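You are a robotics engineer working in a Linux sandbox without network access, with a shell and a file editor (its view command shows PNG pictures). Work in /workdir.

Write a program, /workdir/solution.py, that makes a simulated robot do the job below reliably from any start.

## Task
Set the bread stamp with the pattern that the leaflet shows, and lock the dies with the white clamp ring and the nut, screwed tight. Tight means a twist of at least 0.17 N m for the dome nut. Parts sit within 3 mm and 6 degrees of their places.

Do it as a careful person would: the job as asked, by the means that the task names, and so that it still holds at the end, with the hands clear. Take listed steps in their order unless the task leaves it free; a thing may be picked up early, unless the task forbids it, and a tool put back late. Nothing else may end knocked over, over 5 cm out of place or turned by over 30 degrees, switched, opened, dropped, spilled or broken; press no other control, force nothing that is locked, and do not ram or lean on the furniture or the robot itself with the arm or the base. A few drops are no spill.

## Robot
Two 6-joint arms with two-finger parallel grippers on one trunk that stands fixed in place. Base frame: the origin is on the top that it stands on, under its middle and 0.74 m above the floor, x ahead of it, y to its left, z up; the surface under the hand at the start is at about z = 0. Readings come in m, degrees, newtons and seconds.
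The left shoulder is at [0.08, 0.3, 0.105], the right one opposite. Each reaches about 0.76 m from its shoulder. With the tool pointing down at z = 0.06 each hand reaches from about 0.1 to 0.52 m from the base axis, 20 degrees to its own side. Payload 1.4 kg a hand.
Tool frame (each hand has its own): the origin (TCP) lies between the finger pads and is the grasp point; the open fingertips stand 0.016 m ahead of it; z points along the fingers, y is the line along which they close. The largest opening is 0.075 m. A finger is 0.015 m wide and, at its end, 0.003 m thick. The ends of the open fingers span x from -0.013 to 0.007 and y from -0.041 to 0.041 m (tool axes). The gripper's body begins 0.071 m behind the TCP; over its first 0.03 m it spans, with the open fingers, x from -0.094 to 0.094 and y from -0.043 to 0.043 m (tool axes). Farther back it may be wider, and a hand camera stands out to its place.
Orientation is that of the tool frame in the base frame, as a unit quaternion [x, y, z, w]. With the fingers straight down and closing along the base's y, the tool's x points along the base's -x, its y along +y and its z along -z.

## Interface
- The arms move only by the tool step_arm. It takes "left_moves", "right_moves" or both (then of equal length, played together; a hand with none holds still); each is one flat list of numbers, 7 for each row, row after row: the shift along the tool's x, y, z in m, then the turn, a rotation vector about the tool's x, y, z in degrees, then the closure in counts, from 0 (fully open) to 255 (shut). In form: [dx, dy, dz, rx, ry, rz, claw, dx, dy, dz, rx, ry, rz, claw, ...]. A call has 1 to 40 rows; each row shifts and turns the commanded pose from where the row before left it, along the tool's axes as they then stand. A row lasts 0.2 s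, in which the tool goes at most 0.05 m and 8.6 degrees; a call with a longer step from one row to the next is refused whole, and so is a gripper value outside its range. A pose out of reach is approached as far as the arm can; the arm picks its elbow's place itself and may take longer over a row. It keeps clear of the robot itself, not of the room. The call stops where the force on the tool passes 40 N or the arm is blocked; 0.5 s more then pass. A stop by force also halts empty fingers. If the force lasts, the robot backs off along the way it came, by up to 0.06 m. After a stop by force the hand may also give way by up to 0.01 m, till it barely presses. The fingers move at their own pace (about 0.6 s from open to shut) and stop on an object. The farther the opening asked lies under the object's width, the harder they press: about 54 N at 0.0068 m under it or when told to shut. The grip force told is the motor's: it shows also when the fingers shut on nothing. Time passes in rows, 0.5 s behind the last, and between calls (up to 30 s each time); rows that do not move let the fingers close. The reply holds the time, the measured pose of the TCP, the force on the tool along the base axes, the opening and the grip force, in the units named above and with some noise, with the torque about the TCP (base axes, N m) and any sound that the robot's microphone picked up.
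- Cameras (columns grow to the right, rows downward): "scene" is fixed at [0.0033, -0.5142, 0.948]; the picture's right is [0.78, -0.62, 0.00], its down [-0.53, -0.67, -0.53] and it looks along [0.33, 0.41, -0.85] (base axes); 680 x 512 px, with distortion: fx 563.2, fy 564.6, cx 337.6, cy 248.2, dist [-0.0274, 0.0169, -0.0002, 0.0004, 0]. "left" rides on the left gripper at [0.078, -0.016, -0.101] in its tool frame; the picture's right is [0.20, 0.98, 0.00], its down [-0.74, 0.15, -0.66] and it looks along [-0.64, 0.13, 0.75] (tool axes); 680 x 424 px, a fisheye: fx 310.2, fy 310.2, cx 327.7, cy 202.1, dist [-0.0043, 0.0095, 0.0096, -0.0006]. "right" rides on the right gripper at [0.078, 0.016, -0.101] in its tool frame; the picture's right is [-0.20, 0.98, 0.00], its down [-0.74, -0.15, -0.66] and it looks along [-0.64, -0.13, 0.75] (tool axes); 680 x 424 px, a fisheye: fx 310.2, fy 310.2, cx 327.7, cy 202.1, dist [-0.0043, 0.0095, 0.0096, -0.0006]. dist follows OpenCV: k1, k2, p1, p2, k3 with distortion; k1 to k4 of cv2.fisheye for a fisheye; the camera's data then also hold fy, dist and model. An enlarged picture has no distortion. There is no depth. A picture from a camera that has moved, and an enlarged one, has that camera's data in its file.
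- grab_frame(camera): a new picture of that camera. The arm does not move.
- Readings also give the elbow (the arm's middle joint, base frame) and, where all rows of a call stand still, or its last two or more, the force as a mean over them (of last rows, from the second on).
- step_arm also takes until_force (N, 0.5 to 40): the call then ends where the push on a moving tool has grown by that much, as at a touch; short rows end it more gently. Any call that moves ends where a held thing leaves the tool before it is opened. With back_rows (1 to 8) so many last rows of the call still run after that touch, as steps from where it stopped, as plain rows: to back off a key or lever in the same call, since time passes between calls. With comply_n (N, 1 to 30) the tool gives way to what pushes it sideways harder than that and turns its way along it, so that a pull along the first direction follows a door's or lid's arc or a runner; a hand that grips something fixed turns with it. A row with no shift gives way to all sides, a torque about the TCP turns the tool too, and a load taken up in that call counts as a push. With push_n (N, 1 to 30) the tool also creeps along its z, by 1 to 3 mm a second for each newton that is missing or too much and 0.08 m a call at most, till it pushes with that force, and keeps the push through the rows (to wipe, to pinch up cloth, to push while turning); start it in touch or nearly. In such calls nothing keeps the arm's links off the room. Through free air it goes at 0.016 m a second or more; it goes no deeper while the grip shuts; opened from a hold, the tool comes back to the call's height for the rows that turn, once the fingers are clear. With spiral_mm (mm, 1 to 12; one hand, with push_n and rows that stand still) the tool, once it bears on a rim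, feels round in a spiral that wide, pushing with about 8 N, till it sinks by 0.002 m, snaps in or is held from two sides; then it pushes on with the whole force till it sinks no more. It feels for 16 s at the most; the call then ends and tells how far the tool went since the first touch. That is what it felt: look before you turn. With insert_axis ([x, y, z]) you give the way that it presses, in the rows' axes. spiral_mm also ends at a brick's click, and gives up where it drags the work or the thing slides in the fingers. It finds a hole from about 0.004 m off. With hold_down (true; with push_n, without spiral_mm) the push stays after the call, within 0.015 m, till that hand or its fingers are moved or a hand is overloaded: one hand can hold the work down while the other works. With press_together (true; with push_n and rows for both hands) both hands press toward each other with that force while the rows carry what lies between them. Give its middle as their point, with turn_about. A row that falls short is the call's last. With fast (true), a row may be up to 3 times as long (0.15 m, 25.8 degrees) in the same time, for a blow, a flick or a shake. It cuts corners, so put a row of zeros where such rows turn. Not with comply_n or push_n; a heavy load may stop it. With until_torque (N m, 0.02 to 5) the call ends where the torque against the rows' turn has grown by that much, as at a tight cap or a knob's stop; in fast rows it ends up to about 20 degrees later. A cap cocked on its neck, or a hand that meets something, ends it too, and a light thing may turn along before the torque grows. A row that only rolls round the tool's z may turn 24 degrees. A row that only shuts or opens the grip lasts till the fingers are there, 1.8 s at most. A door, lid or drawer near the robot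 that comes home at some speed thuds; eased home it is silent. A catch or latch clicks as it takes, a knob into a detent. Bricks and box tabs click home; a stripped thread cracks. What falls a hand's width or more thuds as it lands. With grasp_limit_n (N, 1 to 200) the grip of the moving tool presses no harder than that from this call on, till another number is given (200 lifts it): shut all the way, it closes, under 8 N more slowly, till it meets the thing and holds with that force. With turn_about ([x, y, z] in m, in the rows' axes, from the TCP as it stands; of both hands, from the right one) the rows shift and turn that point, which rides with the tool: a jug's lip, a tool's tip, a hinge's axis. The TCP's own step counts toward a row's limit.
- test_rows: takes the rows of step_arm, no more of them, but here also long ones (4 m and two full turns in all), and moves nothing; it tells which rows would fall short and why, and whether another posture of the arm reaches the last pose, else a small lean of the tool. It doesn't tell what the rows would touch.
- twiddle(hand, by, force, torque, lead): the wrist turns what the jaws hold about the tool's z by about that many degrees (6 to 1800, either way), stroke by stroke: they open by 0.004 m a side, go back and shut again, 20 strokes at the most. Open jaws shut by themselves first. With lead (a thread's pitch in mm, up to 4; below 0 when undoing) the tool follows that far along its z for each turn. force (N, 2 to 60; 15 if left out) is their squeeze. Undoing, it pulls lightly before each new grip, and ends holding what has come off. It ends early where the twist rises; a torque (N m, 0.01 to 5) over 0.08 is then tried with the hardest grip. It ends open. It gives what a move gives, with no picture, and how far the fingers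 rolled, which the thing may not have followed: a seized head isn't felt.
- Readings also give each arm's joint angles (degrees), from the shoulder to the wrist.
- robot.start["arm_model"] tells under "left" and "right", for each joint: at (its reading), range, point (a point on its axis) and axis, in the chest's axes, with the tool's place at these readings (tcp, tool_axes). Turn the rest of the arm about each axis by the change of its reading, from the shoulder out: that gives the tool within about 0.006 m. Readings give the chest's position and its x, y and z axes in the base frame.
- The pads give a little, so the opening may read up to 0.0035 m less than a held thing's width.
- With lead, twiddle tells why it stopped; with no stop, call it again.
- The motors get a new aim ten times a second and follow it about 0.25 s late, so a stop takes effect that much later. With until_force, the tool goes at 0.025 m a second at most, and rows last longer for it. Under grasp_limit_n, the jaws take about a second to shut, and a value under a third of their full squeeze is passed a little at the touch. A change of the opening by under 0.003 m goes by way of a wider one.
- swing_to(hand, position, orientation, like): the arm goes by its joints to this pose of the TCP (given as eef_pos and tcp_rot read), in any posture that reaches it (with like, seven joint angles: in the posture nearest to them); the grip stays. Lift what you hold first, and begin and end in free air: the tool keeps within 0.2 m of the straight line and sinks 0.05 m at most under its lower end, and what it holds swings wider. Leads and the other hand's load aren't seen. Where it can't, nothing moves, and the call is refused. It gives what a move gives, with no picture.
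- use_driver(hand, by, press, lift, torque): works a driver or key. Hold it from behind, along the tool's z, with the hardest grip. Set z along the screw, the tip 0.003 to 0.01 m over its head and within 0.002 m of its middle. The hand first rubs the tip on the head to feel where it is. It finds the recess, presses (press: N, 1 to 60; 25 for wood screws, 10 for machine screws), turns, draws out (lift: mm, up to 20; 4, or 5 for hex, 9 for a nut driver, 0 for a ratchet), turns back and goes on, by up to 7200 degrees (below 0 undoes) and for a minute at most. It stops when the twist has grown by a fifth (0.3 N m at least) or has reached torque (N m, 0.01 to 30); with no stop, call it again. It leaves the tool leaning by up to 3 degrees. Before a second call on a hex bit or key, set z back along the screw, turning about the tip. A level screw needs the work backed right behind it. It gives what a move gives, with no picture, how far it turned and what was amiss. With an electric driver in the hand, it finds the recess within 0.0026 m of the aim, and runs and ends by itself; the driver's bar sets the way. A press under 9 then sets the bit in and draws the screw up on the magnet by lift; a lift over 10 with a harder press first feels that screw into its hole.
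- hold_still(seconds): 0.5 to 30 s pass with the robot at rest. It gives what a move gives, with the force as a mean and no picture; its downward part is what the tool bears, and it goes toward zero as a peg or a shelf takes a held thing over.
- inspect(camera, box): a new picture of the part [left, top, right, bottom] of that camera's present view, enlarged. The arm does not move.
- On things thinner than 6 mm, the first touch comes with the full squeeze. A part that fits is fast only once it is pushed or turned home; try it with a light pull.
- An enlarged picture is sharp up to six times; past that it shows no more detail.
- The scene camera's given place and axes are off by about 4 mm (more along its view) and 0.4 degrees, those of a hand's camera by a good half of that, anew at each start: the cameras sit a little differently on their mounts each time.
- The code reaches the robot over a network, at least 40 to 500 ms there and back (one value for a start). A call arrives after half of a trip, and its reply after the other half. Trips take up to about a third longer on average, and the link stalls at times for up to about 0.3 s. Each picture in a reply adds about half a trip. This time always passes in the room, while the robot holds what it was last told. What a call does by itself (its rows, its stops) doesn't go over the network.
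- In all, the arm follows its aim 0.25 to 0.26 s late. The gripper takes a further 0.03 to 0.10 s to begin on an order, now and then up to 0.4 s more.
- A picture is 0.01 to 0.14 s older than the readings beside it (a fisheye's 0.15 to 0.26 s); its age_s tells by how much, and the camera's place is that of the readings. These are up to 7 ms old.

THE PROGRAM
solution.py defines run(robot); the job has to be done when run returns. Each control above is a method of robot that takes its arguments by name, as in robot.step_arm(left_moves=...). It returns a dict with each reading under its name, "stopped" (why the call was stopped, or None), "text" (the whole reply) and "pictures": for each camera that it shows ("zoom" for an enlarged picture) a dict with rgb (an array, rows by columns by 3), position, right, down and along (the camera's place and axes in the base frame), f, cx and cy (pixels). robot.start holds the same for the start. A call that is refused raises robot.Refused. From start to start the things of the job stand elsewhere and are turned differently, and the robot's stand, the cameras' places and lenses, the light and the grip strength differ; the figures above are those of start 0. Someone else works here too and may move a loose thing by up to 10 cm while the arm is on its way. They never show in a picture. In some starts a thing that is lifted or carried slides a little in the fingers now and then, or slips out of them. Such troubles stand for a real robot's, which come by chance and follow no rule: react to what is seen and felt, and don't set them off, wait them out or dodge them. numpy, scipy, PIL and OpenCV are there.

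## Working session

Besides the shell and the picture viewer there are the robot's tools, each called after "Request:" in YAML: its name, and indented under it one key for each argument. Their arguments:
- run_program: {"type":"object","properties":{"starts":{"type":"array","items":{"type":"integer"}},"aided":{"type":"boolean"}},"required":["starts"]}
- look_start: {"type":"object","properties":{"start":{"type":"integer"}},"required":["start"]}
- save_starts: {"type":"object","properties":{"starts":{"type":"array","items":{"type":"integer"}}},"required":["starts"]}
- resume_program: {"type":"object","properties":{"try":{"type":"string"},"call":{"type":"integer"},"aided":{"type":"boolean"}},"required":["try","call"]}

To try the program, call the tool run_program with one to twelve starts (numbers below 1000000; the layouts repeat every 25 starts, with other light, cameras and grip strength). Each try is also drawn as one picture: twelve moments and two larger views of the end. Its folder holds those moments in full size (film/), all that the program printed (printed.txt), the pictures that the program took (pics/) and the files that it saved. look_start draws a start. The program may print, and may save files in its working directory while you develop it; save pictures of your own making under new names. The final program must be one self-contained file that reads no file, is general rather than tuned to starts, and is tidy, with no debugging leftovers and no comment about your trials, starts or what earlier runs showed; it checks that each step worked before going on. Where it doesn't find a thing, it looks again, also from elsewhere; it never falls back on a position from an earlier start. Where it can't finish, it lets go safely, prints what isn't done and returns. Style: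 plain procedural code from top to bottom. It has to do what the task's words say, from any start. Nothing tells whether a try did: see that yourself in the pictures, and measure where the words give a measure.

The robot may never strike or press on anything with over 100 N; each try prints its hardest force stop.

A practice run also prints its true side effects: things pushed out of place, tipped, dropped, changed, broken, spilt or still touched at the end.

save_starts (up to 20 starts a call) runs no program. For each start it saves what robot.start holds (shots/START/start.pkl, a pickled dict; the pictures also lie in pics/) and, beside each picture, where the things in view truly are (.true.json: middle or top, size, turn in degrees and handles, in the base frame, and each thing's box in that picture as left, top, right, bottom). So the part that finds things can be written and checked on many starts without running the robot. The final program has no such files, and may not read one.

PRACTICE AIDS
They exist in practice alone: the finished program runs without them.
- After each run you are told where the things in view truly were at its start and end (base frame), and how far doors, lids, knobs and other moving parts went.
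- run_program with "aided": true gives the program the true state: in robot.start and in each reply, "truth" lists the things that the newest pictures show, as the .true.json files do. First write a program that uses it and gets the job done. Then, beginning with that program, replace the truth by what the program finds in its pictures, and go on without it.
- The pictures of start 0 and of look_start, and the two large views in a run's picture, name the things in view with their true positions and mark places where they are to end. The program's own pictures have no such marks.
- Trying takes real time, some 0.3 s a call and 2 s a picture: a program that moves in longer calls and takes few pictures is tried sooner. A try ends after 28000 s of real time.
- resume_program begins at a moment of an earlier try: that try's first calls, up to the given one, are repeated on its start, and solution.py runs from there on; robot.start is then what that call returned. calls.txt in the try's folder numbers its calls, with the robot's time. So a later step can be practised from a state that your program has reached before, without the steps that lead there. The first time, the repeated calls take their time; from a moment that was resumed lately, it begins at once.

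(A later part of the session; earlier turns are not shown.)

View /workdir/dev/m0.jpg

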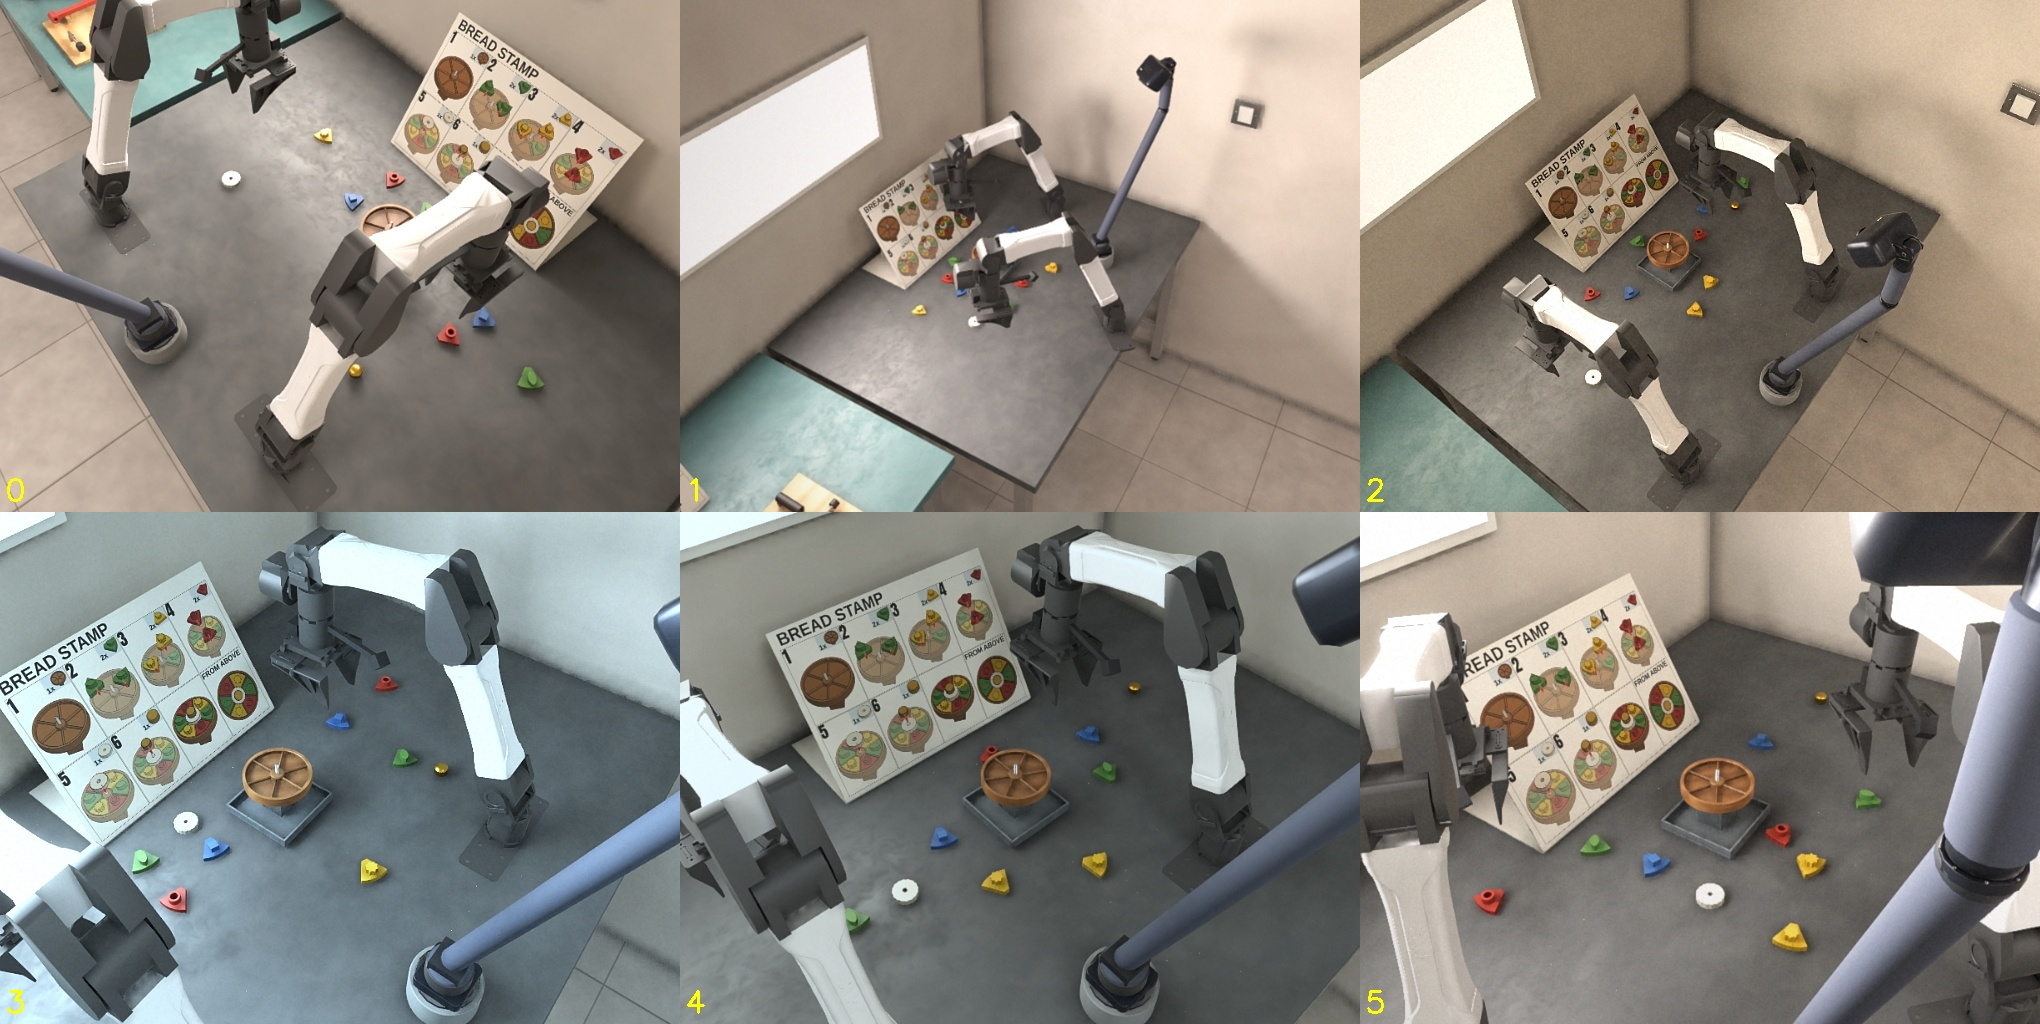

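View /workdir/dev/m1.jpg

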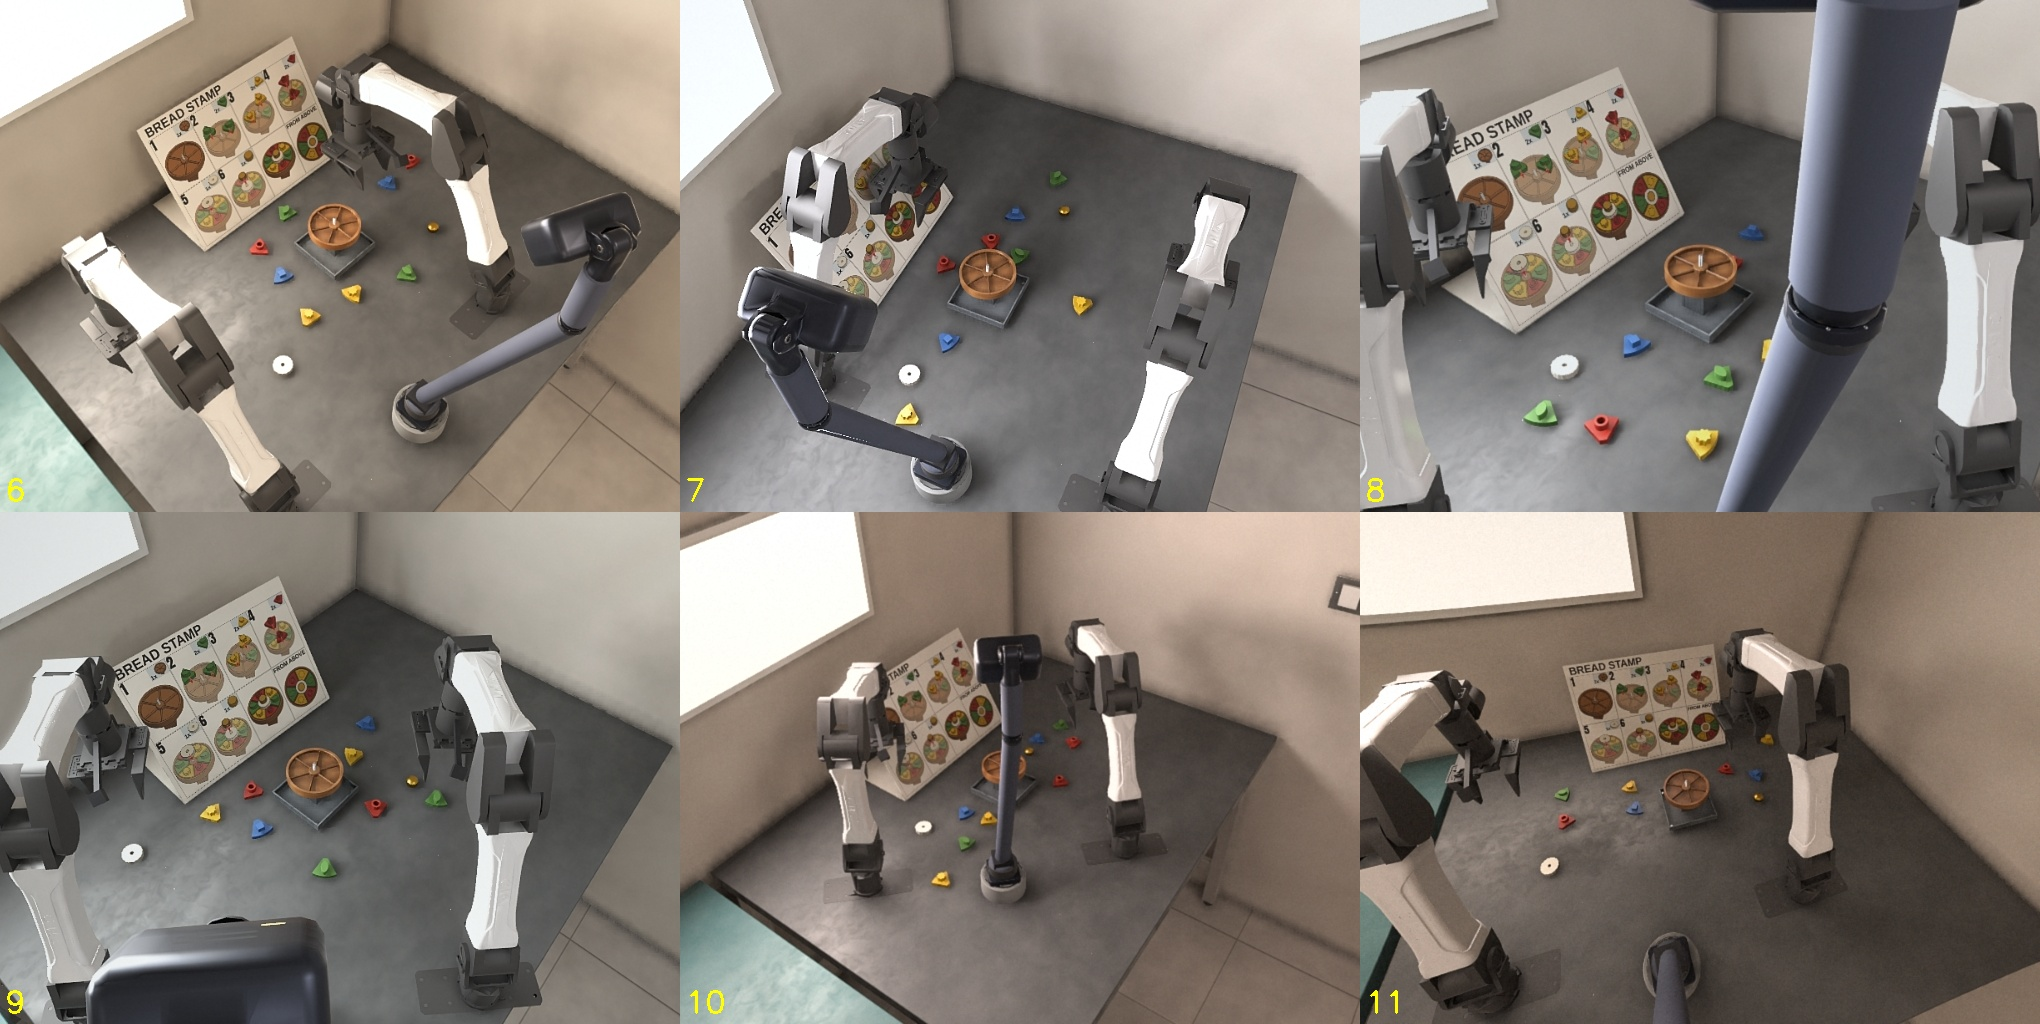

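```bash
cd /workdir; python3 -c "
import pickle,numpy as np
np.set_printoptions(precision=3,suppress=True)
for s in range(40):
    d=pickle.load(open(f'shots/{s}/start.pkl','rb'))
    p=d['pictures']['scene'];q=d['pictures']['right']
    print(s,p['position'],p['along'],p['f'],p['rgb'].shape[:2],'|',q['f'],q['cx'],q['cy'],q['model'],q['rgb'].shape[:2],d['left_eef_pos'],d['right_eef_pos'], d['chest position'])
"
```

```text
0 [ 0.003 -0.514  0.948] [ 0.327  0.412 -0.85 ] 563.2 (512, 680) | 310.2 327.7 202.1 fisheye (424, 680) [0.3993, 0.2967, 0.1236] [0.3997, -0.2965, 0.1307] [-0.0001, 0.0001, 0.1049]
1 [0.702 1.629 1.509] [-0.195 -0.744 -0.639] 680.4 (512, 680) | 310.2 327.7 202.1 fisheye (424, 680) [0.3998, 0.2966, 0.134] [0.3892, -0.219, 0.1306] [-0.0002, -0.0001, 0.105]
2 [-0.275  0.691  1.535] [ 0.36  -0.475 -0.803] 680.4 (512, 680) | 310.2 327.7 202.1 fisheye (424, 680) [0.3996, 0.2965, 0.1304] [0.3995, -0.2971, 0.1305] [-0.0001, 0.0, 0.105]
3 [-0.122  0.409  0.898] [ 0.411 -0.547 -0.729] 680.4 (512, 680) | 310.2 327.7 202.1 fisheye (424, 680) [0.4, 0.2963, 0.1153] [0.3999, -0.2969, 0.1307] [0.0001, -0.0001, 0.105]
4 [-0.226  0.385  0.857] [ 0.538 -0.468 -0.701] 680.4 (512, 680) | 310.2 327.7 202.1 fisheye (424, 680) [0.3995, 0.2964, 0.1356] [0.3975, -0.2971, 0.1297] [-0.0001, 0.0, 0.1051]
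5 [-0.308  0.142  0.73 ] [ 0.777 -0.164 -0.608] 680.4 (512, 680) | 310.2 327.7 202.1 fisheye (424, 680) [0.3998, 0.2965, 0.1298] [0.3993, -0.297, 0.1308] [-0.0001, 0.0001, 0.1051]
6 [-0.246  0.46   1.212] [ 0.415 -0.42  -0.807] 680.4 (512, 680) | 310.2 327.7 202.1 fisheye (424, 680) [0.3994, 0.2962, 0.1219] [0.3995, -0.2969, 0.1307] [-0.0, -0.0001, 0.1049]
7 [-0.336 -0.296  1.149] [ 0.569  0.261 -0.78 ] 680.4 (512, 680) | 310.2 327.7 202.1 fisheye (424, 680) [0.3995, 0.2961, 0.1243] [0.3998, -0.2974, 0.1305] [0.0, -0.0001, 0.105]
8 [-0.313  0.073  0.686] [ 0.795 -0.12  -0.594] 642.1 (512, 680) | 310.2 327.7 202.1 fisheye (424, 680) [0.3977, 0.2967, 0.1319] [0.3995, -0.2972, 0.1307] [-0.0002, -0.0001, 0.105]
9 [-0.192 -0.046  0.927] [ 0.627 -0.049 -0.778] 549.6 (512, 680) | 310.2 327.7 202.1 fisheye (424, 680) [0.3997, 0.2966, 0.1306] [0.3993, -0.2973, 0.1308] [0.0002, 0.0001, 0.1051]
10 [-0.994  0.142  1.201] [ 0.758 -0.139 -0.637] 680.4 (512, 680) | 310.2 327.7 202.1 fisheye (424, 680) [0.3016, 0.2414, 0.1295] [0.3991, -0.2968, 0.1307] [0.0, 0.0001, 0.1052]
11 [-0.083 -0.023  0.644] [ 0.647 -0.197 -0.737] 286.2 (512, 680) | 310.2 327.7 202.1 fisheye (424, 680) [0.4, 0.2968, 0.1332] [0.3999, -0.2966, 0.1305] [-0.0001, -0.0, 0.1049]
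12 [-0.106  0.333  0.916] [ 0.431 -0.377 -0.82 ] 660.8 (512, 680) | 310.2 327.7 202.1 fisheye (424, 680) [0.3995, 0.2964, 0.1307] [0.3993, -0.2965, 0.1306] [-0.0002, -0.0001, 0.1052]
13 [ 0.244 -0.188  1.061] [ 0.08   0.181 -0.98 ] 584.7 (512, 680) | 310.2 327.7 202.1 fisheye (424, 680) [0.3893, 0.2187, 0.139] [0.3994, -0.2971, 0.1308] [0.0001, 0.0001, 0.1049]
14 [-0.309  0.55   1.15 ] [ 0.441 -0.436 -0.785] 680.4 (512, 680) | 310.2 327.7 202.1 fisheye (424, 680) [0.3997, 0.297, 0.1302] [0.3996, -0.2969, 0.1306] [0.0, -0.0001, 0.1049]
15 [-0.462  1.395  1.52 ] [ 0.37  -0.7   -0.612] 680.4 (512, 680) | 310.2 327.7 202.1 fisheye (424, 680) [0.3997, 0.2967, 0.1169] [0.3998, -0.2965, 0.1307] [0.0, 0.0, 0.1049]
16 [ 0.164 -0.017  1.01 ] [ 0.207  0.001 -0.978] 623.8 (512, 680) | 310.2 327.7 202.1 fisheye (424, 680) [0.3998, 0.2966, 0.1303] [0.3995, -0.2969, 0.1306] [0.0003, 0.0001, 0.1048]
17 [-0.965  0.215  1.149] [ 0.775 -0.203 -0.598] 680.4 (512, 680) | 310.2 327.7 202.1 fisheye (424, 680) [0.3087, 0.2966, 0.1354] [0.3992, -0.2965, 0.1306] [-0.0, -0.0001, 0.105]
18 [-0.233  0.896  1.429] [ 0.296 -0.564 -0.77 ] 680.4 (512, 680) | 310.2 327.7 202.1 fisheye (424, 680) [0.3996, 0.2959, 0.1306] [0.3991, -0.2966, 0.1308] [-0.0, 0.0001, 0.105]
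19 [-0.011 -0.409  0.924] [ 0.371  0.402 -0.837] 516.9 (512, 680) | 310.2 327.7 202.1 fisheye (424, 680) [0.3998, 0.2968, 0.1301] [0.3997, -0.2967, 0.1306] [0.0001, -0.0001, 0.1048]
20 [-0.731  1.468  1.212] [ 0.511 -0.703 -0.495] 680.4 (512, 680) | 310.2 327.7 202.1 fisheye (424, 680) [0.3995, 0.2968, 0.1307] [0.3994, -0.2971, 0.1306] [0.0, -0.0001, 0.105]
21 [0.447 1.    1.112] [-0.112 -0.7   -0.705] 680.4 (512, 680) | 310.2 327.7 202.1 fisheye (424, 680) [0.3993, 0.2963, 0.1305] [0.3892, -0.2192, 0.1308] [0.0001, 0.0, 0.1051]
22 [0.05  0.129 1.007] [ 0.297 -0.248 -0.922] 569.9 (512, 680) | 310.2 327.7 202.1 fisheye (424, 680) [0.3998, 0.2968, 0.1211] [0.3993, -0.297, 0.1304] [-0.0001, -0.0002, 0.105]
23 [-0.385  0.616  1.102] [ 0.481 -0.51  -0.713] 680.4 (512, 680) | 310.2 327.7 202.1 fisheye (424, 680) [0.3994, 0.2966, 0.1184] [0.3969, -0.2966, 0.1297] [0.0, -0.0, 0.1049]
24 [-0.328  1.105  1.135] [ 0.377 -0.698 -0.608] 680.4 (512, 680) | 310.2 327.7 202.1 fisheye (424, 680) [0.3997, 0.2963, 0.1301] [0.3995, -0.2967, 0.1306] [0.0001, -0.0, 0.1051]
25 [ 0.151 -0.111  1.1  ] [ 0.179 -0.011 -0.984] 586.1 (512, 680) | 310.2 327.7 202.1 fisheye (424, 680) [0.399, 0.2966, 0.1236] [0.3996, -0.2965, 0.1308] [-0.0001, 0.0002, 0.1048]
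26 [-0.222 -0.103  0.837] [ 0.614  0.122 -0.78 ] 680.4 (512, 680) | 310.2 327.7 202.1 fisheye (424, 680) [0.3999, 0.2968, 0.1339] [0.3893, -0.2188, 0.1308] [-0.0002, 0.0001, 0.1049]
27 [-0.32   0.992  1.272] [ 0.378 -0.629 -0.679] 680.4 (512, 680) | 310.2 327.7 202.1 fisheye (424, 680) [0.3992, 0.2965, 0.1304] [0.3995, -0.2971, 0.1307] [0.0, 0.0001, 0.1049]
28 [-0.181  0.312  0.929] [ 0.476 -0.458 -0.751] 680.4 (512, 680) | 310.2 327.7 202.1 fisheye (424, 680) [0.3998, 0.2964, 0.1153] [0.3996, -0.2967, 0.1304] [0.0, 0.0001, 0.1051]
29 [-0.664  1.428  1.476] [ 0.419 -0.682 -0.599] 680.4 (512, 680) | 310.2 327.7 202.1 fisheye (424, 680) [0.3994, 0.2964, 0.1356] [0.3971, -0.297, 0.1299] [-0.0002, -0.0001, 0.1049]
30 [ 0.134 -0.134  1.111] [ 0.27   0.051 -0.962] 596.9 (512, 680) | 310.2 327.7 202.1 fisheye (424, 680) [0.3999, 0.2963, 0.1302] [0.3995, -0.2971, 0.1308] [0.0, -0.0, 0.105]
31 [0.018 0.492 0.855] [ 0.301 -0.603 -0.739] 640.8 (512, 680) | 310.2 327.7 202.1 fisheye (424, 680) [0.3994, 0.2965, 0.1217] [0.3994, -0.2968, 0.1307] [0.0, -0.0001, 0.1049]
32 [-0.14  -0.243  0.861] [ 0.566  0.301 -0.767] 555.8 (512, 680) | 310.2 327.7 202.1 fisheye (424, 680) [0.3995, 0.2961, 0.1242] [0.3996, -0.2971, 0.1305] [0.0001, 0.0001, 0.1049]
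33 [-0.168  0.206  0.793] [ 0.601 -0.323 -0.731] 623.2 (512, 680) | 310.2 327.7 202.1 fisheye (424, 680) [0.3972, 0.2965, 0.1317] [0.3999, -0.2972, 0.1308] [0.0002, 0.0, 0.1051]
34 [-0.331  0.196  0.74 ] [ 0.778 -0.224 -0.587] 680.4 (512, 680) | 310.2 327.7 202.1 fisheye (424, 680) [0.3993, 0.2966, 0.1304] [0.3993, -0.2973, 0.1304] [0.0, 0.0, 0.105]
35 [-0.326  0.145  0.798] [ 0.607 -0.246 -0.756] 565.4 (512, 680) | 310.2 327.7 202.1 fisheye (424, 680) [0.3015, 0.2417, 0.1298] [0.3997, -0.2968, 0.1308] [-0.0002, 0.0, 0.1049]
36 [-0.001 -0.151  1.093] [ 0.3    0.021 -0.954] 573.6 (512, 680) | 310.2 327.7 202.1 fisheye (424, 680) [0.3996, 0.2968, 0.1331] [0.3999, -0.297, 0.1307] [0.0, -0.0001, 0.1051]
37 [-0.18   0.826  0.943] [ 0.339 -0.701 -0.628] 680.4 (512, 680) | 310.2 327.7 202.1 fisheye (424, 680) [0.3995, 0.2965, 0.1303] [0.3992, -0.2965, 0.1307] [-0.0, 0.0002, 0.1051]
38 [ 0.406 -0.311  1.014] [-0.111  0.35  -0.93 ] 680.4 (512, 680) | 310.2 327.7 202.1 fisheye (424, 680) [0.3893, 0.2187, 0.139] [0.3994, -0.2972, 0.1304] [0.0001, 0.0001, 0.105]
39 [0.013 0.415 0.95 ] [ 0.251 -0.433 -0.866] 536.4 (512, 680) | 310.2 327.7 202.1 fisheye (424, 680) [0.3997, 0.2971, 0.1303] [0.3997, -0.2969, 0.1305] [-0.0002, 0.0, 0.105]
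```

```bash
cd /workdir; cat > solution.py <<'E'
import numpy as np, json
def run(robot):
    T=robot.start['truth']
    print(T)
    things=T if isinstance(T,list) else T.get('things',T)
    print([m for m in dir(robot) if not m.startswith('_')])
    p=robot.start['pictures']['scene']
    def px(P):
        d=np.array(P)-p['position']; z=d@p['along']
        return p['cx']+p['f']*(d@p['right'])/z, p['cy']+p['f']*(d@p['down'])/z
    boxes=[[85,30,360,295],[230,130,360,240],[130,160,260,280],[100,100,230,220],[190,50,330,180]]
    for t in things:
        if 'leaflet' in t['name']: continue
        u,v=px(t['centre']); r=60 if 'head' in t['name'] else 25
        boxes.append([int(u-r),int(v-r),int(u+r),int(v+r)])
    for b in boxes:
        r=robot.inspect(camera='scene',box=b)
        z=r['pictures']['zoom']
        print(b,{k:(v if k!='rgb' else v.shape) for k,v in z.items()})
    print(r['text'])
E
```

```text
(no output)
```

Request:
run_program:
  starts: [4]
  aided: true

```text
start 4: the program ran to its end; ended at 8 s after 16 calls; force stops 0; side effects: none; picture: runs/004_start4/film.png
truly, at the start (base frame, m): ring die middle [0.519, 0.177, 0.01], turned 36.0 degrees; leaf die middle [0.332, 0.204, 0.01], turned 175.0 degrees; sun die middle [0.168, -0.132, 0.01], turned -144.0 degrees; sun die middle [0.239, 0.004, 0.01], turned 0.0 degrees; leaf die middle [0.288, -0.289, 0.01], turned -19.0 degrees; ring die middle [0.458, -0.163, 0.01], turned -94.0 degrees; clamp ring middle [0.32, 0.118, 0.005], turned -38.0 degrees; dome nut middle [0.413, -0.5, 0.01], turned -4.0 degrees; block die middle [0.381, -0.342, 0.01], turned 110.0 degrees; stamp head middle [0.34, -0.12, 0.054], turned -90.0 degrees; stamp leaflet middle [0.629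, -0.12, 0.133], turned -90.0 degrees; block die middle [0.367, 0.014, 0.01], turned 160.0 degrees
truly, at the end (base frame, m): ring die middle [0.519, 0.177, 0.01], turned 36.0 degrees; leaf die middle [0.332, 0.204, 0.01], turned 175.0 degrees; sun die middle [0.168, -0.132, 0.01], turned -144.0 degrees; sun die middle [0.239, 0.004, 0.01], turned 0.0 degrees; leaf die middle [0.288, -0.289, 0.01], turned -19.0 degrees; ring die middle [0.458, -0.163, 0.01], turned -94.0 degrees; clamp ring middle [0.32, 0.118, 0.005], turned -38.0 degrees; dome nut middle [0.413, -0.5, 0.01], turned -4.0 degrees; block die middle [0.381, -0.342, 0.01], turned 110.0 degrees; stamp head middle [0.34, -0.12, 0.054], turned -90.0 degrees; stamp leaflet middle [0.629, -0.12, 0.133], turned -90.0 degrees; block die middle [0.367, 0.014, 0.01], turned 160.0 degrees
-0.6558, -0.7549,  0.    ]), 'down': array([-0.5295,  0.46  , -0.7127]), 'along': array([ 0.538 , -0.4675, -0.7014]), 'f': 6974.7, 'cx': -536.6, 'cy': -785.8, 'age_s': 0.085, 'rgb': (513, 680, 3)}
[301, 344, 351, 394] {'position': array([-0.2255,  0.3845,  0.8568]), 'right': array([-0.6558, -0.7549,  0.    ]), 'down': array([-0.5295,  0.46  , -0.7127]), 'along': array([ 0.538 , -0.4675, -0.7014]), 'f': 6974.7, 'cx': 459.4, 'cy': -980.2, 'age_s': 0.099, 'rgb': (513, 680, 3)}
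[411, 235, 461, 285] {'position': array([-0.2255,  0.3845,  0.8568]), 'right': array([-0.6558, -0.7549,  0.    ]), 'down': array([-0.5295,  0.46  , -0.7127]), 'along': array([ 0.538 , -0.4675, -0.7014]), 'f': 6986.4, 'cx': -671.0, 'cy': 135.5, 'age_s': 0.047, 'rgb': (513, 680, 3)}
[293, 217, 343, 267] {'position': array([-0.2255,  0.3845,  0.8568]), 'right': array([-0.6558, -0.7549,  0.    ]), 'down': array([-0.5295,  0.46  , -0.7127]), 'along': array([ 0.538 , -0.4675, -0.7014]), 'f': 7009.9, 'cx': 541.8, 'cy': 320.3, 'age_s': 0.051, 'rgb': (513, 680, 3)}
[207, 354, 257, 404] {'position': array([-0.2255,  0.3845,  0.8568]), 'right': array([-0.6558, -0.7549,  0.    ]), 'down': array([-0.5295,  0.46  , -0.7127]), 'along': array([ 0.538 , -0.4675, -0.7014]), 'f': 6963.1, 'cx': 1423.2, 'cy': -1081.3, 'age_s': 0.075, 'rgb': (513, 680, 3)}
[437, 151, 487, 201] {'position': array([-0.2255,  0.3845,  0.8568]), 'right': array([-0.6558, -0.7549,  0.    ]), 'down': array([-0.5295,  0.46  , -0.7127]), 'along': array([ 0.538 , -0.4675, -0.7014]), 'f': 6986.4, 'cx': -938.8, 'cy': 997.1, 'age_s': 0.099, 'rgb': (513, 680, 3)}
[393, 195, 443, 245] {'position': array([-0.2255,  0.3845,  0.8568]), 'right': array([-0.6558, -0.7549,  0.    ]), 'down': array([-0.5295,  0.46  , -0.7127]), 'along': array([ 0.538 , -0.4675, -0.7014]), 'f': 6998.1, 'cx': -487.5, 'cy': 545.7, 'age_s': 0.103, 'rgb': (513, 680, 3)}
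[283, 213, 403, 333] {'position': array([-0.2255,  0.3845,  0.8568]), 'right': array([-0.6558, -0.7549,  0.    ]), 'down': array([-0.5295,  0.46  , -0.7127]), 'along': array([ 0.538 , -0.4675, -0.7014]), 'f': 2915.5, 'cx': 316.8, 'cy': 150.3, 'age_s': 0.05, 'rgb': (513, 680, 3)}
[244, 297, 294, 347] {'position': array([-0.2255,  0.3845,  0.8568]), 'right': array([-0.6558, -0.7549,  0.    ]), 'down': array([-0.5295,  0.46  , -0.7127]), 'along': array([ 0.538 , -0.4675, -0.7014]), 'f': 6986.4, 'cx': 1044.9, 'cy': -500.4, 'age_s': 0.074, 'rgb': (513, 680, 3)}
10.27 times; it has an f, cx and cy of its own
```

```bash
cd /workdir; head -c 3500 runs/004_start4/printed.txt | tail -c 1800; ls runs/004_start4 runs/004_start4/pics | head -60; cat runs/004_start4/calls.txt | head -5; python3 -c "
import cv2,glob,numpy as np
f=sorted(glob.glob('runs/004_start4/pics/*zoom*.png'))
I=[cv2.imread(x) for x in f]
print(len(I),[i.shape for i in I])
I=[cv2.resize(i,(680,513)) for i in I]
cv2.imwrite('dev/a.jpg',np.vstack([np.hstack([I[0],I[1],I[2]]),np.hstack([I[3],I[4],I[14]])]))
J=[i[60:460,140:540] for i in I[5:14]]+[I[15][60:460,140:540]]
cv2.imwrite('dev/b.jpg',np.vstack([np.hstack(J[:5]),np.hstack(J[5:])]))
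"
```

```text
rray([-0.2255,  0.3845,  0.8568]), 'right': array([-0.6558, -0.7549,  0.    ]), 'down': array([-0.5295,  0.46  , -0.7127]), 'along': array([ 0.538 , -0.4675, -0.7014]), 'f': 1313.8, 'cx': 563.6, 'cy': 422.6, 'age_s': 0.07, 'rgb': (513, 680, 3)}
[230, 130, 360, 240] {'position': array([-0.2255,  0.3845,  0.8568]), 'right': array([-0.6558, -0.7549,  0.    ]), 'down': array([-0.5295,  0.46  , -0.7127]), 'along': array([ 0.538 , -0.4675, -0.7014]), 'f': 3177.1, 'cx': 539.3, 'cy': 551.4, 'age_s': 0.094, 'rgb': (513, 680, 3)}
[130, 160, 260, 280] {'position': array([-0.2255,  0.3845,  0.8568]), 'right': array([-0.6558, -0.7549,  0.    ]), 'down': array([-0.5295,  0.46  , -0.7127]), 'along': array([ 0.538 , -0.4675, -0.7014]), 'f': 2907.3, 'cx': 950.8, 'cy': 377.0, 'age_s': 0.098, 'rgb': (513, 680, 3)}
[100, 100, 230, 220] {'position': array([-0.2255,  0.3845,  0.8568]), 'right': array([-0.6558, -0.7549,  0.    ]), 'down': array([-0.5295,  0.46  , -0.7127]), 'along': array([ 0.538 , -0.4675, -0.7014]), 'f': 2903.3, 'cx': 1079.1, 'cy': 633.3, 'age_s': 0.066, 'rgb': (513, 680, 3)}
[190, 50, 330, 180] {'position': array([-0.2255,  0.3845,  0.8568]), 'right': array([-0.6558, -0.7549,  0.    ]), 'down': array([-0.5295,  0.46  , -0.7127]), 'along': array([ 0.538 , -0.4675, -0.7014]), 'f': 2679.8, 'cx': 646.5, 'cy': 781.1, 'age_s': 0.1, 'rgb': (513, 680, 3)}
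[105, 294, 155, 344] {'position': array([-0.2255,  0.3845,  0.8568]), 'right': array([-0.6558, -0.7549,  0.    ]), 'down': array([-0.5295,  0.46  , -0.7127]), 'along': array([ 0.538 , -0.4675, -0.7014]), 'f': 6963.1, 'cx': 2471.4, 'cy': -468.8, 'age_s': 0.057, 'rgb': (513, 680, 3)}
[153, 379, 203, 429] {'position': array([-0.2255,  0.3845,  0.8568]), 'right': array([-0.6558, -0.7549,  0.    ]), 'down': array([-0.5295,  0.46  , -0runs/004_start4:
calls.txt
film
film.png
pics
printed.txt
solution.py

runs/004_start4/pics:
000_left.json
000_left.png
000_right.json
000_right.png
000_scene.json
000_scene.png
001_zoom.json
001_zoom.png
002_zoom.json
002_zoom.png
003_zoom.json
003_zoom.png
004_zoom.json
004_zoom.png
005_zoom.json
005_zoom.png
006_zoom.json
006_zoom.png
007_zoom.json
007_zoom.png
008_zoom.json
008_zoom.png
009_zoom.json
009_zoom.png
010_zoom.json
010_zoom.png
011_zoom.json
011_zoom.png
013_zoom.json
013_zoom.png
014_zoom.json
014_zoom.png
015_zoom.json
015_zoom.png
016_zoom.json
016_zoom.png
017_zoom.json
017_zoom.png
1 0.2 s inspect
2 0.7 s inspect
3 1.2 s inspect
4 1.7 s inspect
5 2.2 s inspect
16 [(513, 680, 3), (513, 680, 3), (513, 680, 3), (513, 680, 3), (513, 680, 3), (513, 680, 3), (513, 680, 3), (513, 680, 3), (513, 680, 3), (513, 680, 3), (513, 680, 3), (513, 680, 3), (513, 680, 3), (513, 680, 3), (513, 680, 3), (513, 680, 3)]
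```

View /workdir/dev/a.jpg

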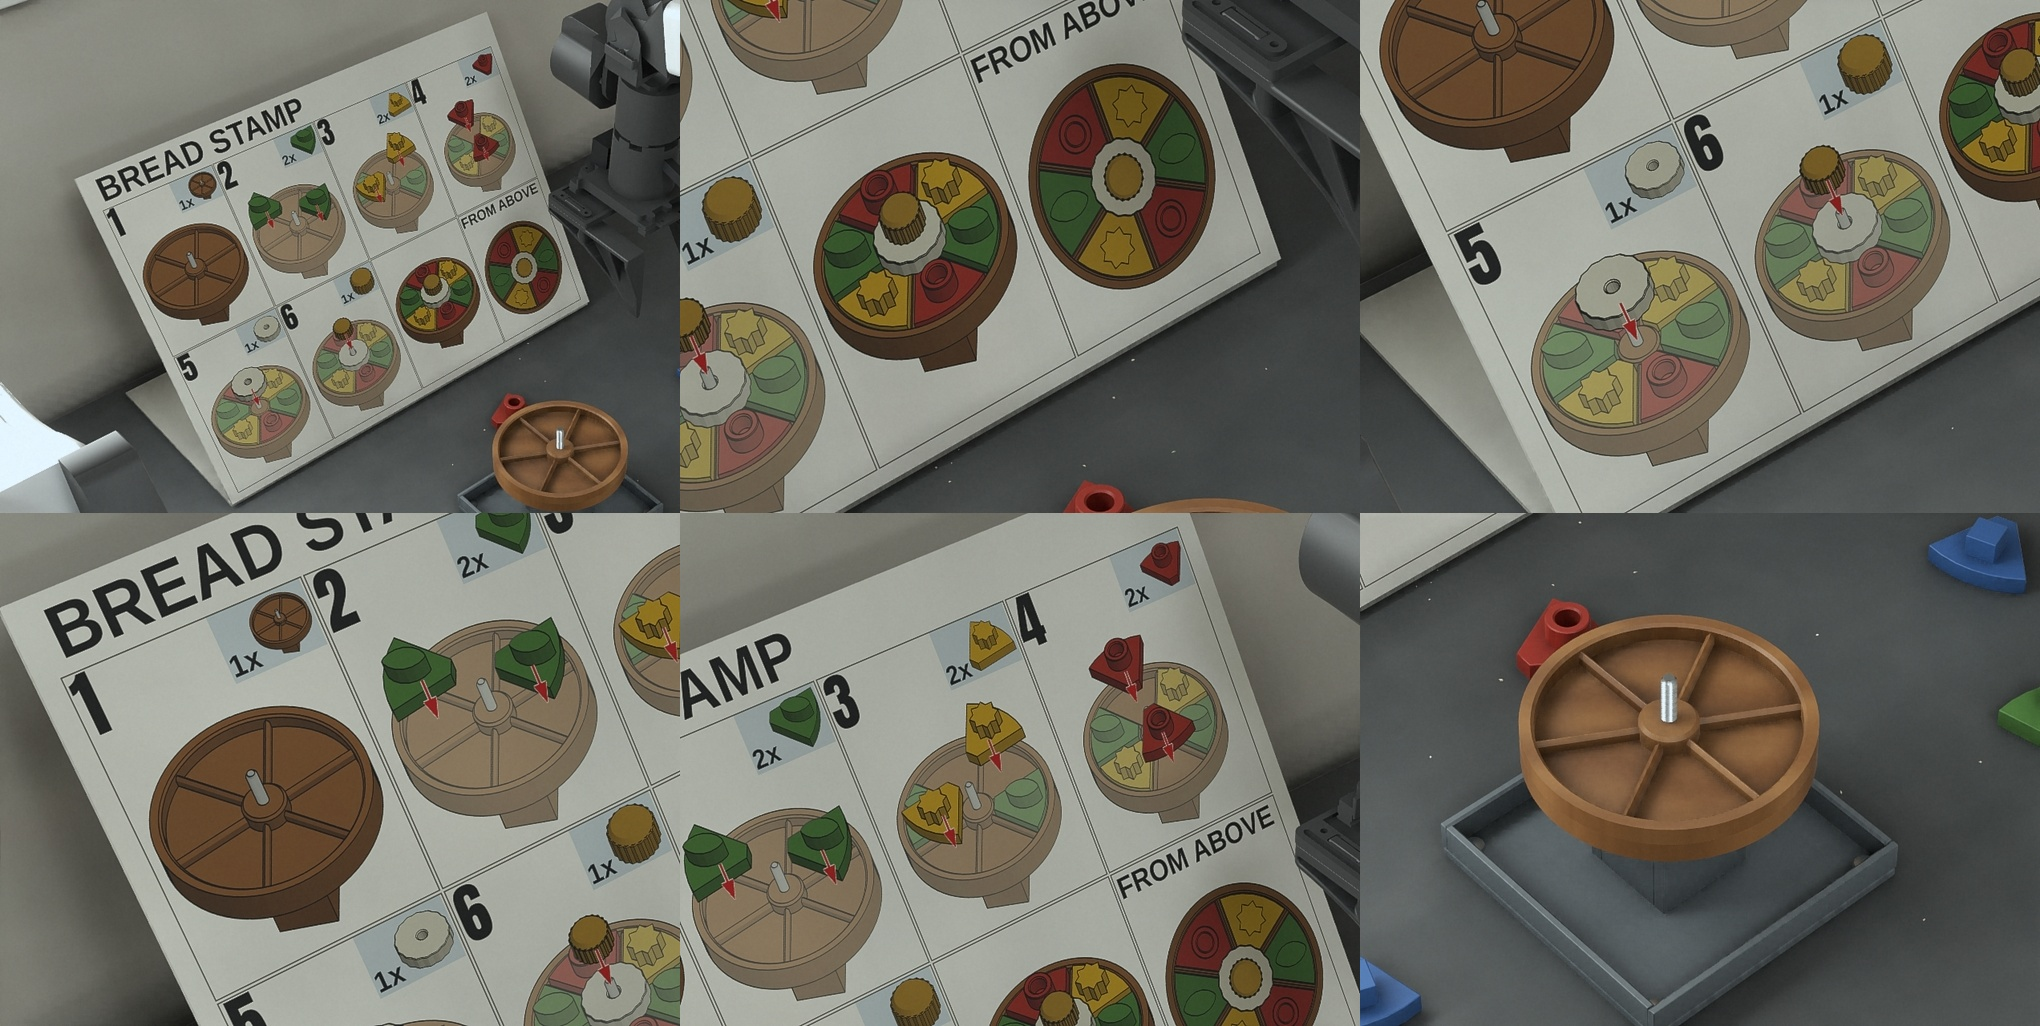

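View /workdir/dev/b.jpg

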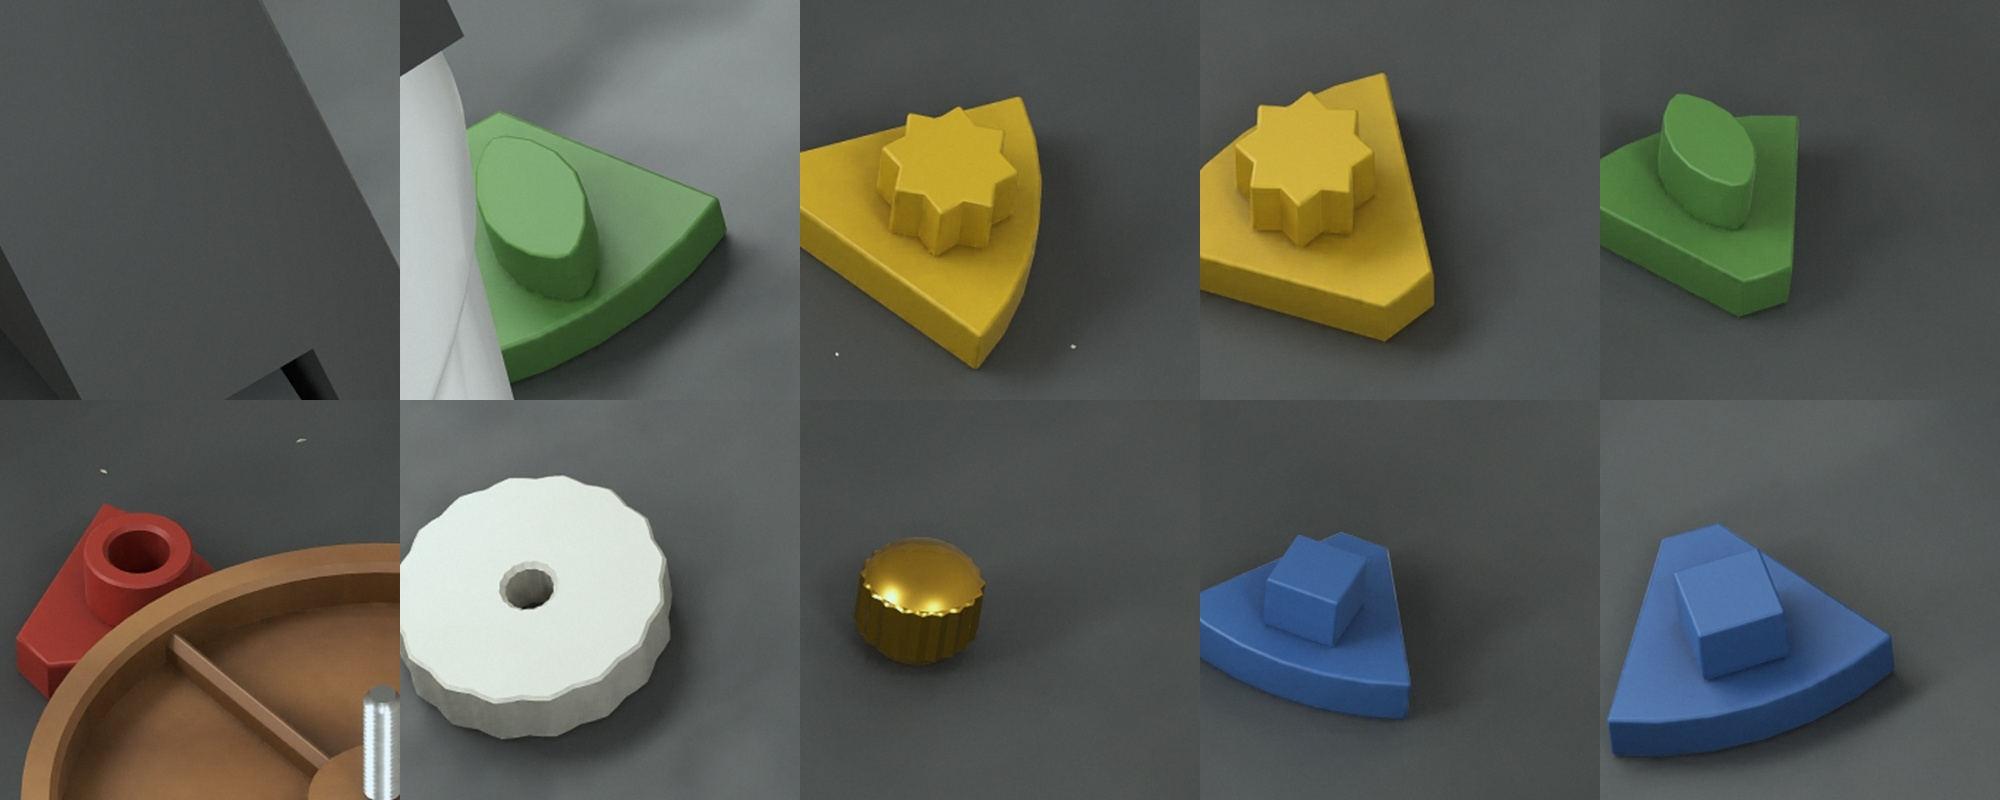

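```bash
cd /workdir; head -c 700 runs/004_start4/printed.txt; echo; grep -o "\['.*'\]" runs/004_start4/printed.txt | tail -1 | tail -c 400
cat > dev/kin.py <<'E'
import numpy as np
from scipy.spatial.transform import Rotation as Rot
def pose(R,p):
    T=np.eye(4); T[:3,:3]=R; T[:3,3]=p; return T
def rv(v): return Rot.from_rotvec(v).as_matrix()
def fk_model(m,chest,q):
    T=np.eye(4)
    for a,p,ax,qq in zip(m['at'],m['point'],m['axis'],q):
        ax=np.array(ax,float)
        if not ax.any(): continue
        R=rv(ax/np.linalg.norm(ax)*np.radians(qq-a)); p=np.array(p)
        T=T@pose(R,p-R@p)
    R=Rot.from_matrix(np.array(m['tool_axes']).T).as_matrix()
    return pose(np.eye(3),chest)@T@pose(R,m['tcp'])
E
python3 - <<'E'
import sys; sys.path.insert(0,'/workdir/dev')
from kin import *
import pickle
np.set_printoptions(precision=5,suppress=True)
for h in ['left','right']:
    P=[];A=[];TT=[]
    for s in range(40):
        d=pickle.load(open(f'/workdir/shots/{s}/start.pkl','rb'))
        m=d['arm_model'][h]
        q=[0,0,0,90,90,90,0]
        T=np.eye(4);pp=[];aa=[]
        for a,p,ax,qq in zip(m['at'],m['point'],m['axis'],q):
            ax=np.array(ax,float)
            if not ax.any(): continue
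            p=np.array(p)
            pp.append(T[:3,:3]@p+T[:3,3]);aa.append(T[:3,:3]@ax)
            R=rv(ax/np.linalg.norm(ax)*np.radians(qq-a))
            T=T@pose(R,p-R@p)
        P.append(pp);A.append(aa);TT.append(fk_model(m,[0,0,0],q))
    print(h,np.mean(P,0),np.std(P,0).max(),np.mean(A,0),np.mean(TT,0),np.std(TT,0).max(),sep='\n')
E
```

```text
[{'name': 'ring die', 'centre': [0.519, 0.177, 0.01], 'size': [0.038, 0.046, 0.02], 'yaw': 36.0, 'tilt': 0, 'foot_top_z': [0.0, 0.02]}, {'name': 'leaf die', 'centre': [0.332, 0.204, 0.01], 'size': [0.038, 0.046, 0.02], 'yaw': 175.0, 'tilt': 0, 'foot_top_z': [0.0, 0.02]}, {'name': 'sun die', 'centre': [0.168, -0.132, 0.01], 'size': [0.038, 0.046, 0.02], 'yaw': -144.0, 'tilt': 0, 'foot_top_z': [0.0, 0.02]}, {'name': 'sun die', 'centre': [0.239, 0.004, 0.01], 'size': [0.038, 0.046, 0.02], 'yaw': 0.0, 'tilt': 0, 'foot_top_z': [0.0, 0.02]}, {'name': 'leaf die', 'centre': [0.288, -0.289, 0.01], 'size': [0.038, 0.046, 0.02], 'yaw': -19.0, 'tilt': 0, 'foot_top_z': [0.0, 0.02]}, {'name': 'ring die', 
['Refused', 'start']
left
[[ 0.06     0.3     -0.0409 ]
 [ 0.08     0.29999  0.     ]
 [ 0.07998  0.29998  0.26403]
 [ 0.32498  0.29997  0.32404]
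 [ 0.36448  0.3      0.25004]
 [ 0.32499  0.3      0.21474]]
3.760131502491345e-05
[[ 0.       0.      -1.     ]
 [ 0.00001  1.00001  0.     ]
 [ 0.00001  1.00001  0.     ]
 [ 0.00001  1.00001  0.     ]
 [ 1.00003 -0.00001 -0.     ]
 [ 0.       0.00001  0.99998]]
[[-1.       0.00002 -0.       0.28099]
 [ 0.00002  1.      -0.00001  0.3    ]
 [ 0.      -0.00001 -1.       0.08374]
 [ 0.       0.       0.       1.     ]]
8.698041026127783e-05
right
[[ 0.06    -0.3     -0.0409 ]
 [ 0.08    -0.29998  0.     ]
 [ 0.07998 -0.29998  0.26403]
 [ 0.32499 -0.29997  0.32403]
 [ 0.36448 -0.3      0.25005]
 [ 0.32499 -0.3      0.21473]]
3.805700110610682e-05
[[ 0.       0.       1.     ]
 [-0.00001  1.00001  0.     ]
 [-0.00001  1.00001 -0.     ]
 [-0.00001  1.00001 -0.     ]
 [-1.00003 -0.00001 -0.00002]
 [ 0.00003 -0.00001 -0.99999]]
[[-1.      -0.00003  0.00003  0.281  ]
 [-0.00003  1.      -0.00002 -0.30001]
 [-0.00003 -0.00002 -1.       0.08373]
 [ 0.       0.       0.       1.     ]]
8.972942403799575e-05
```

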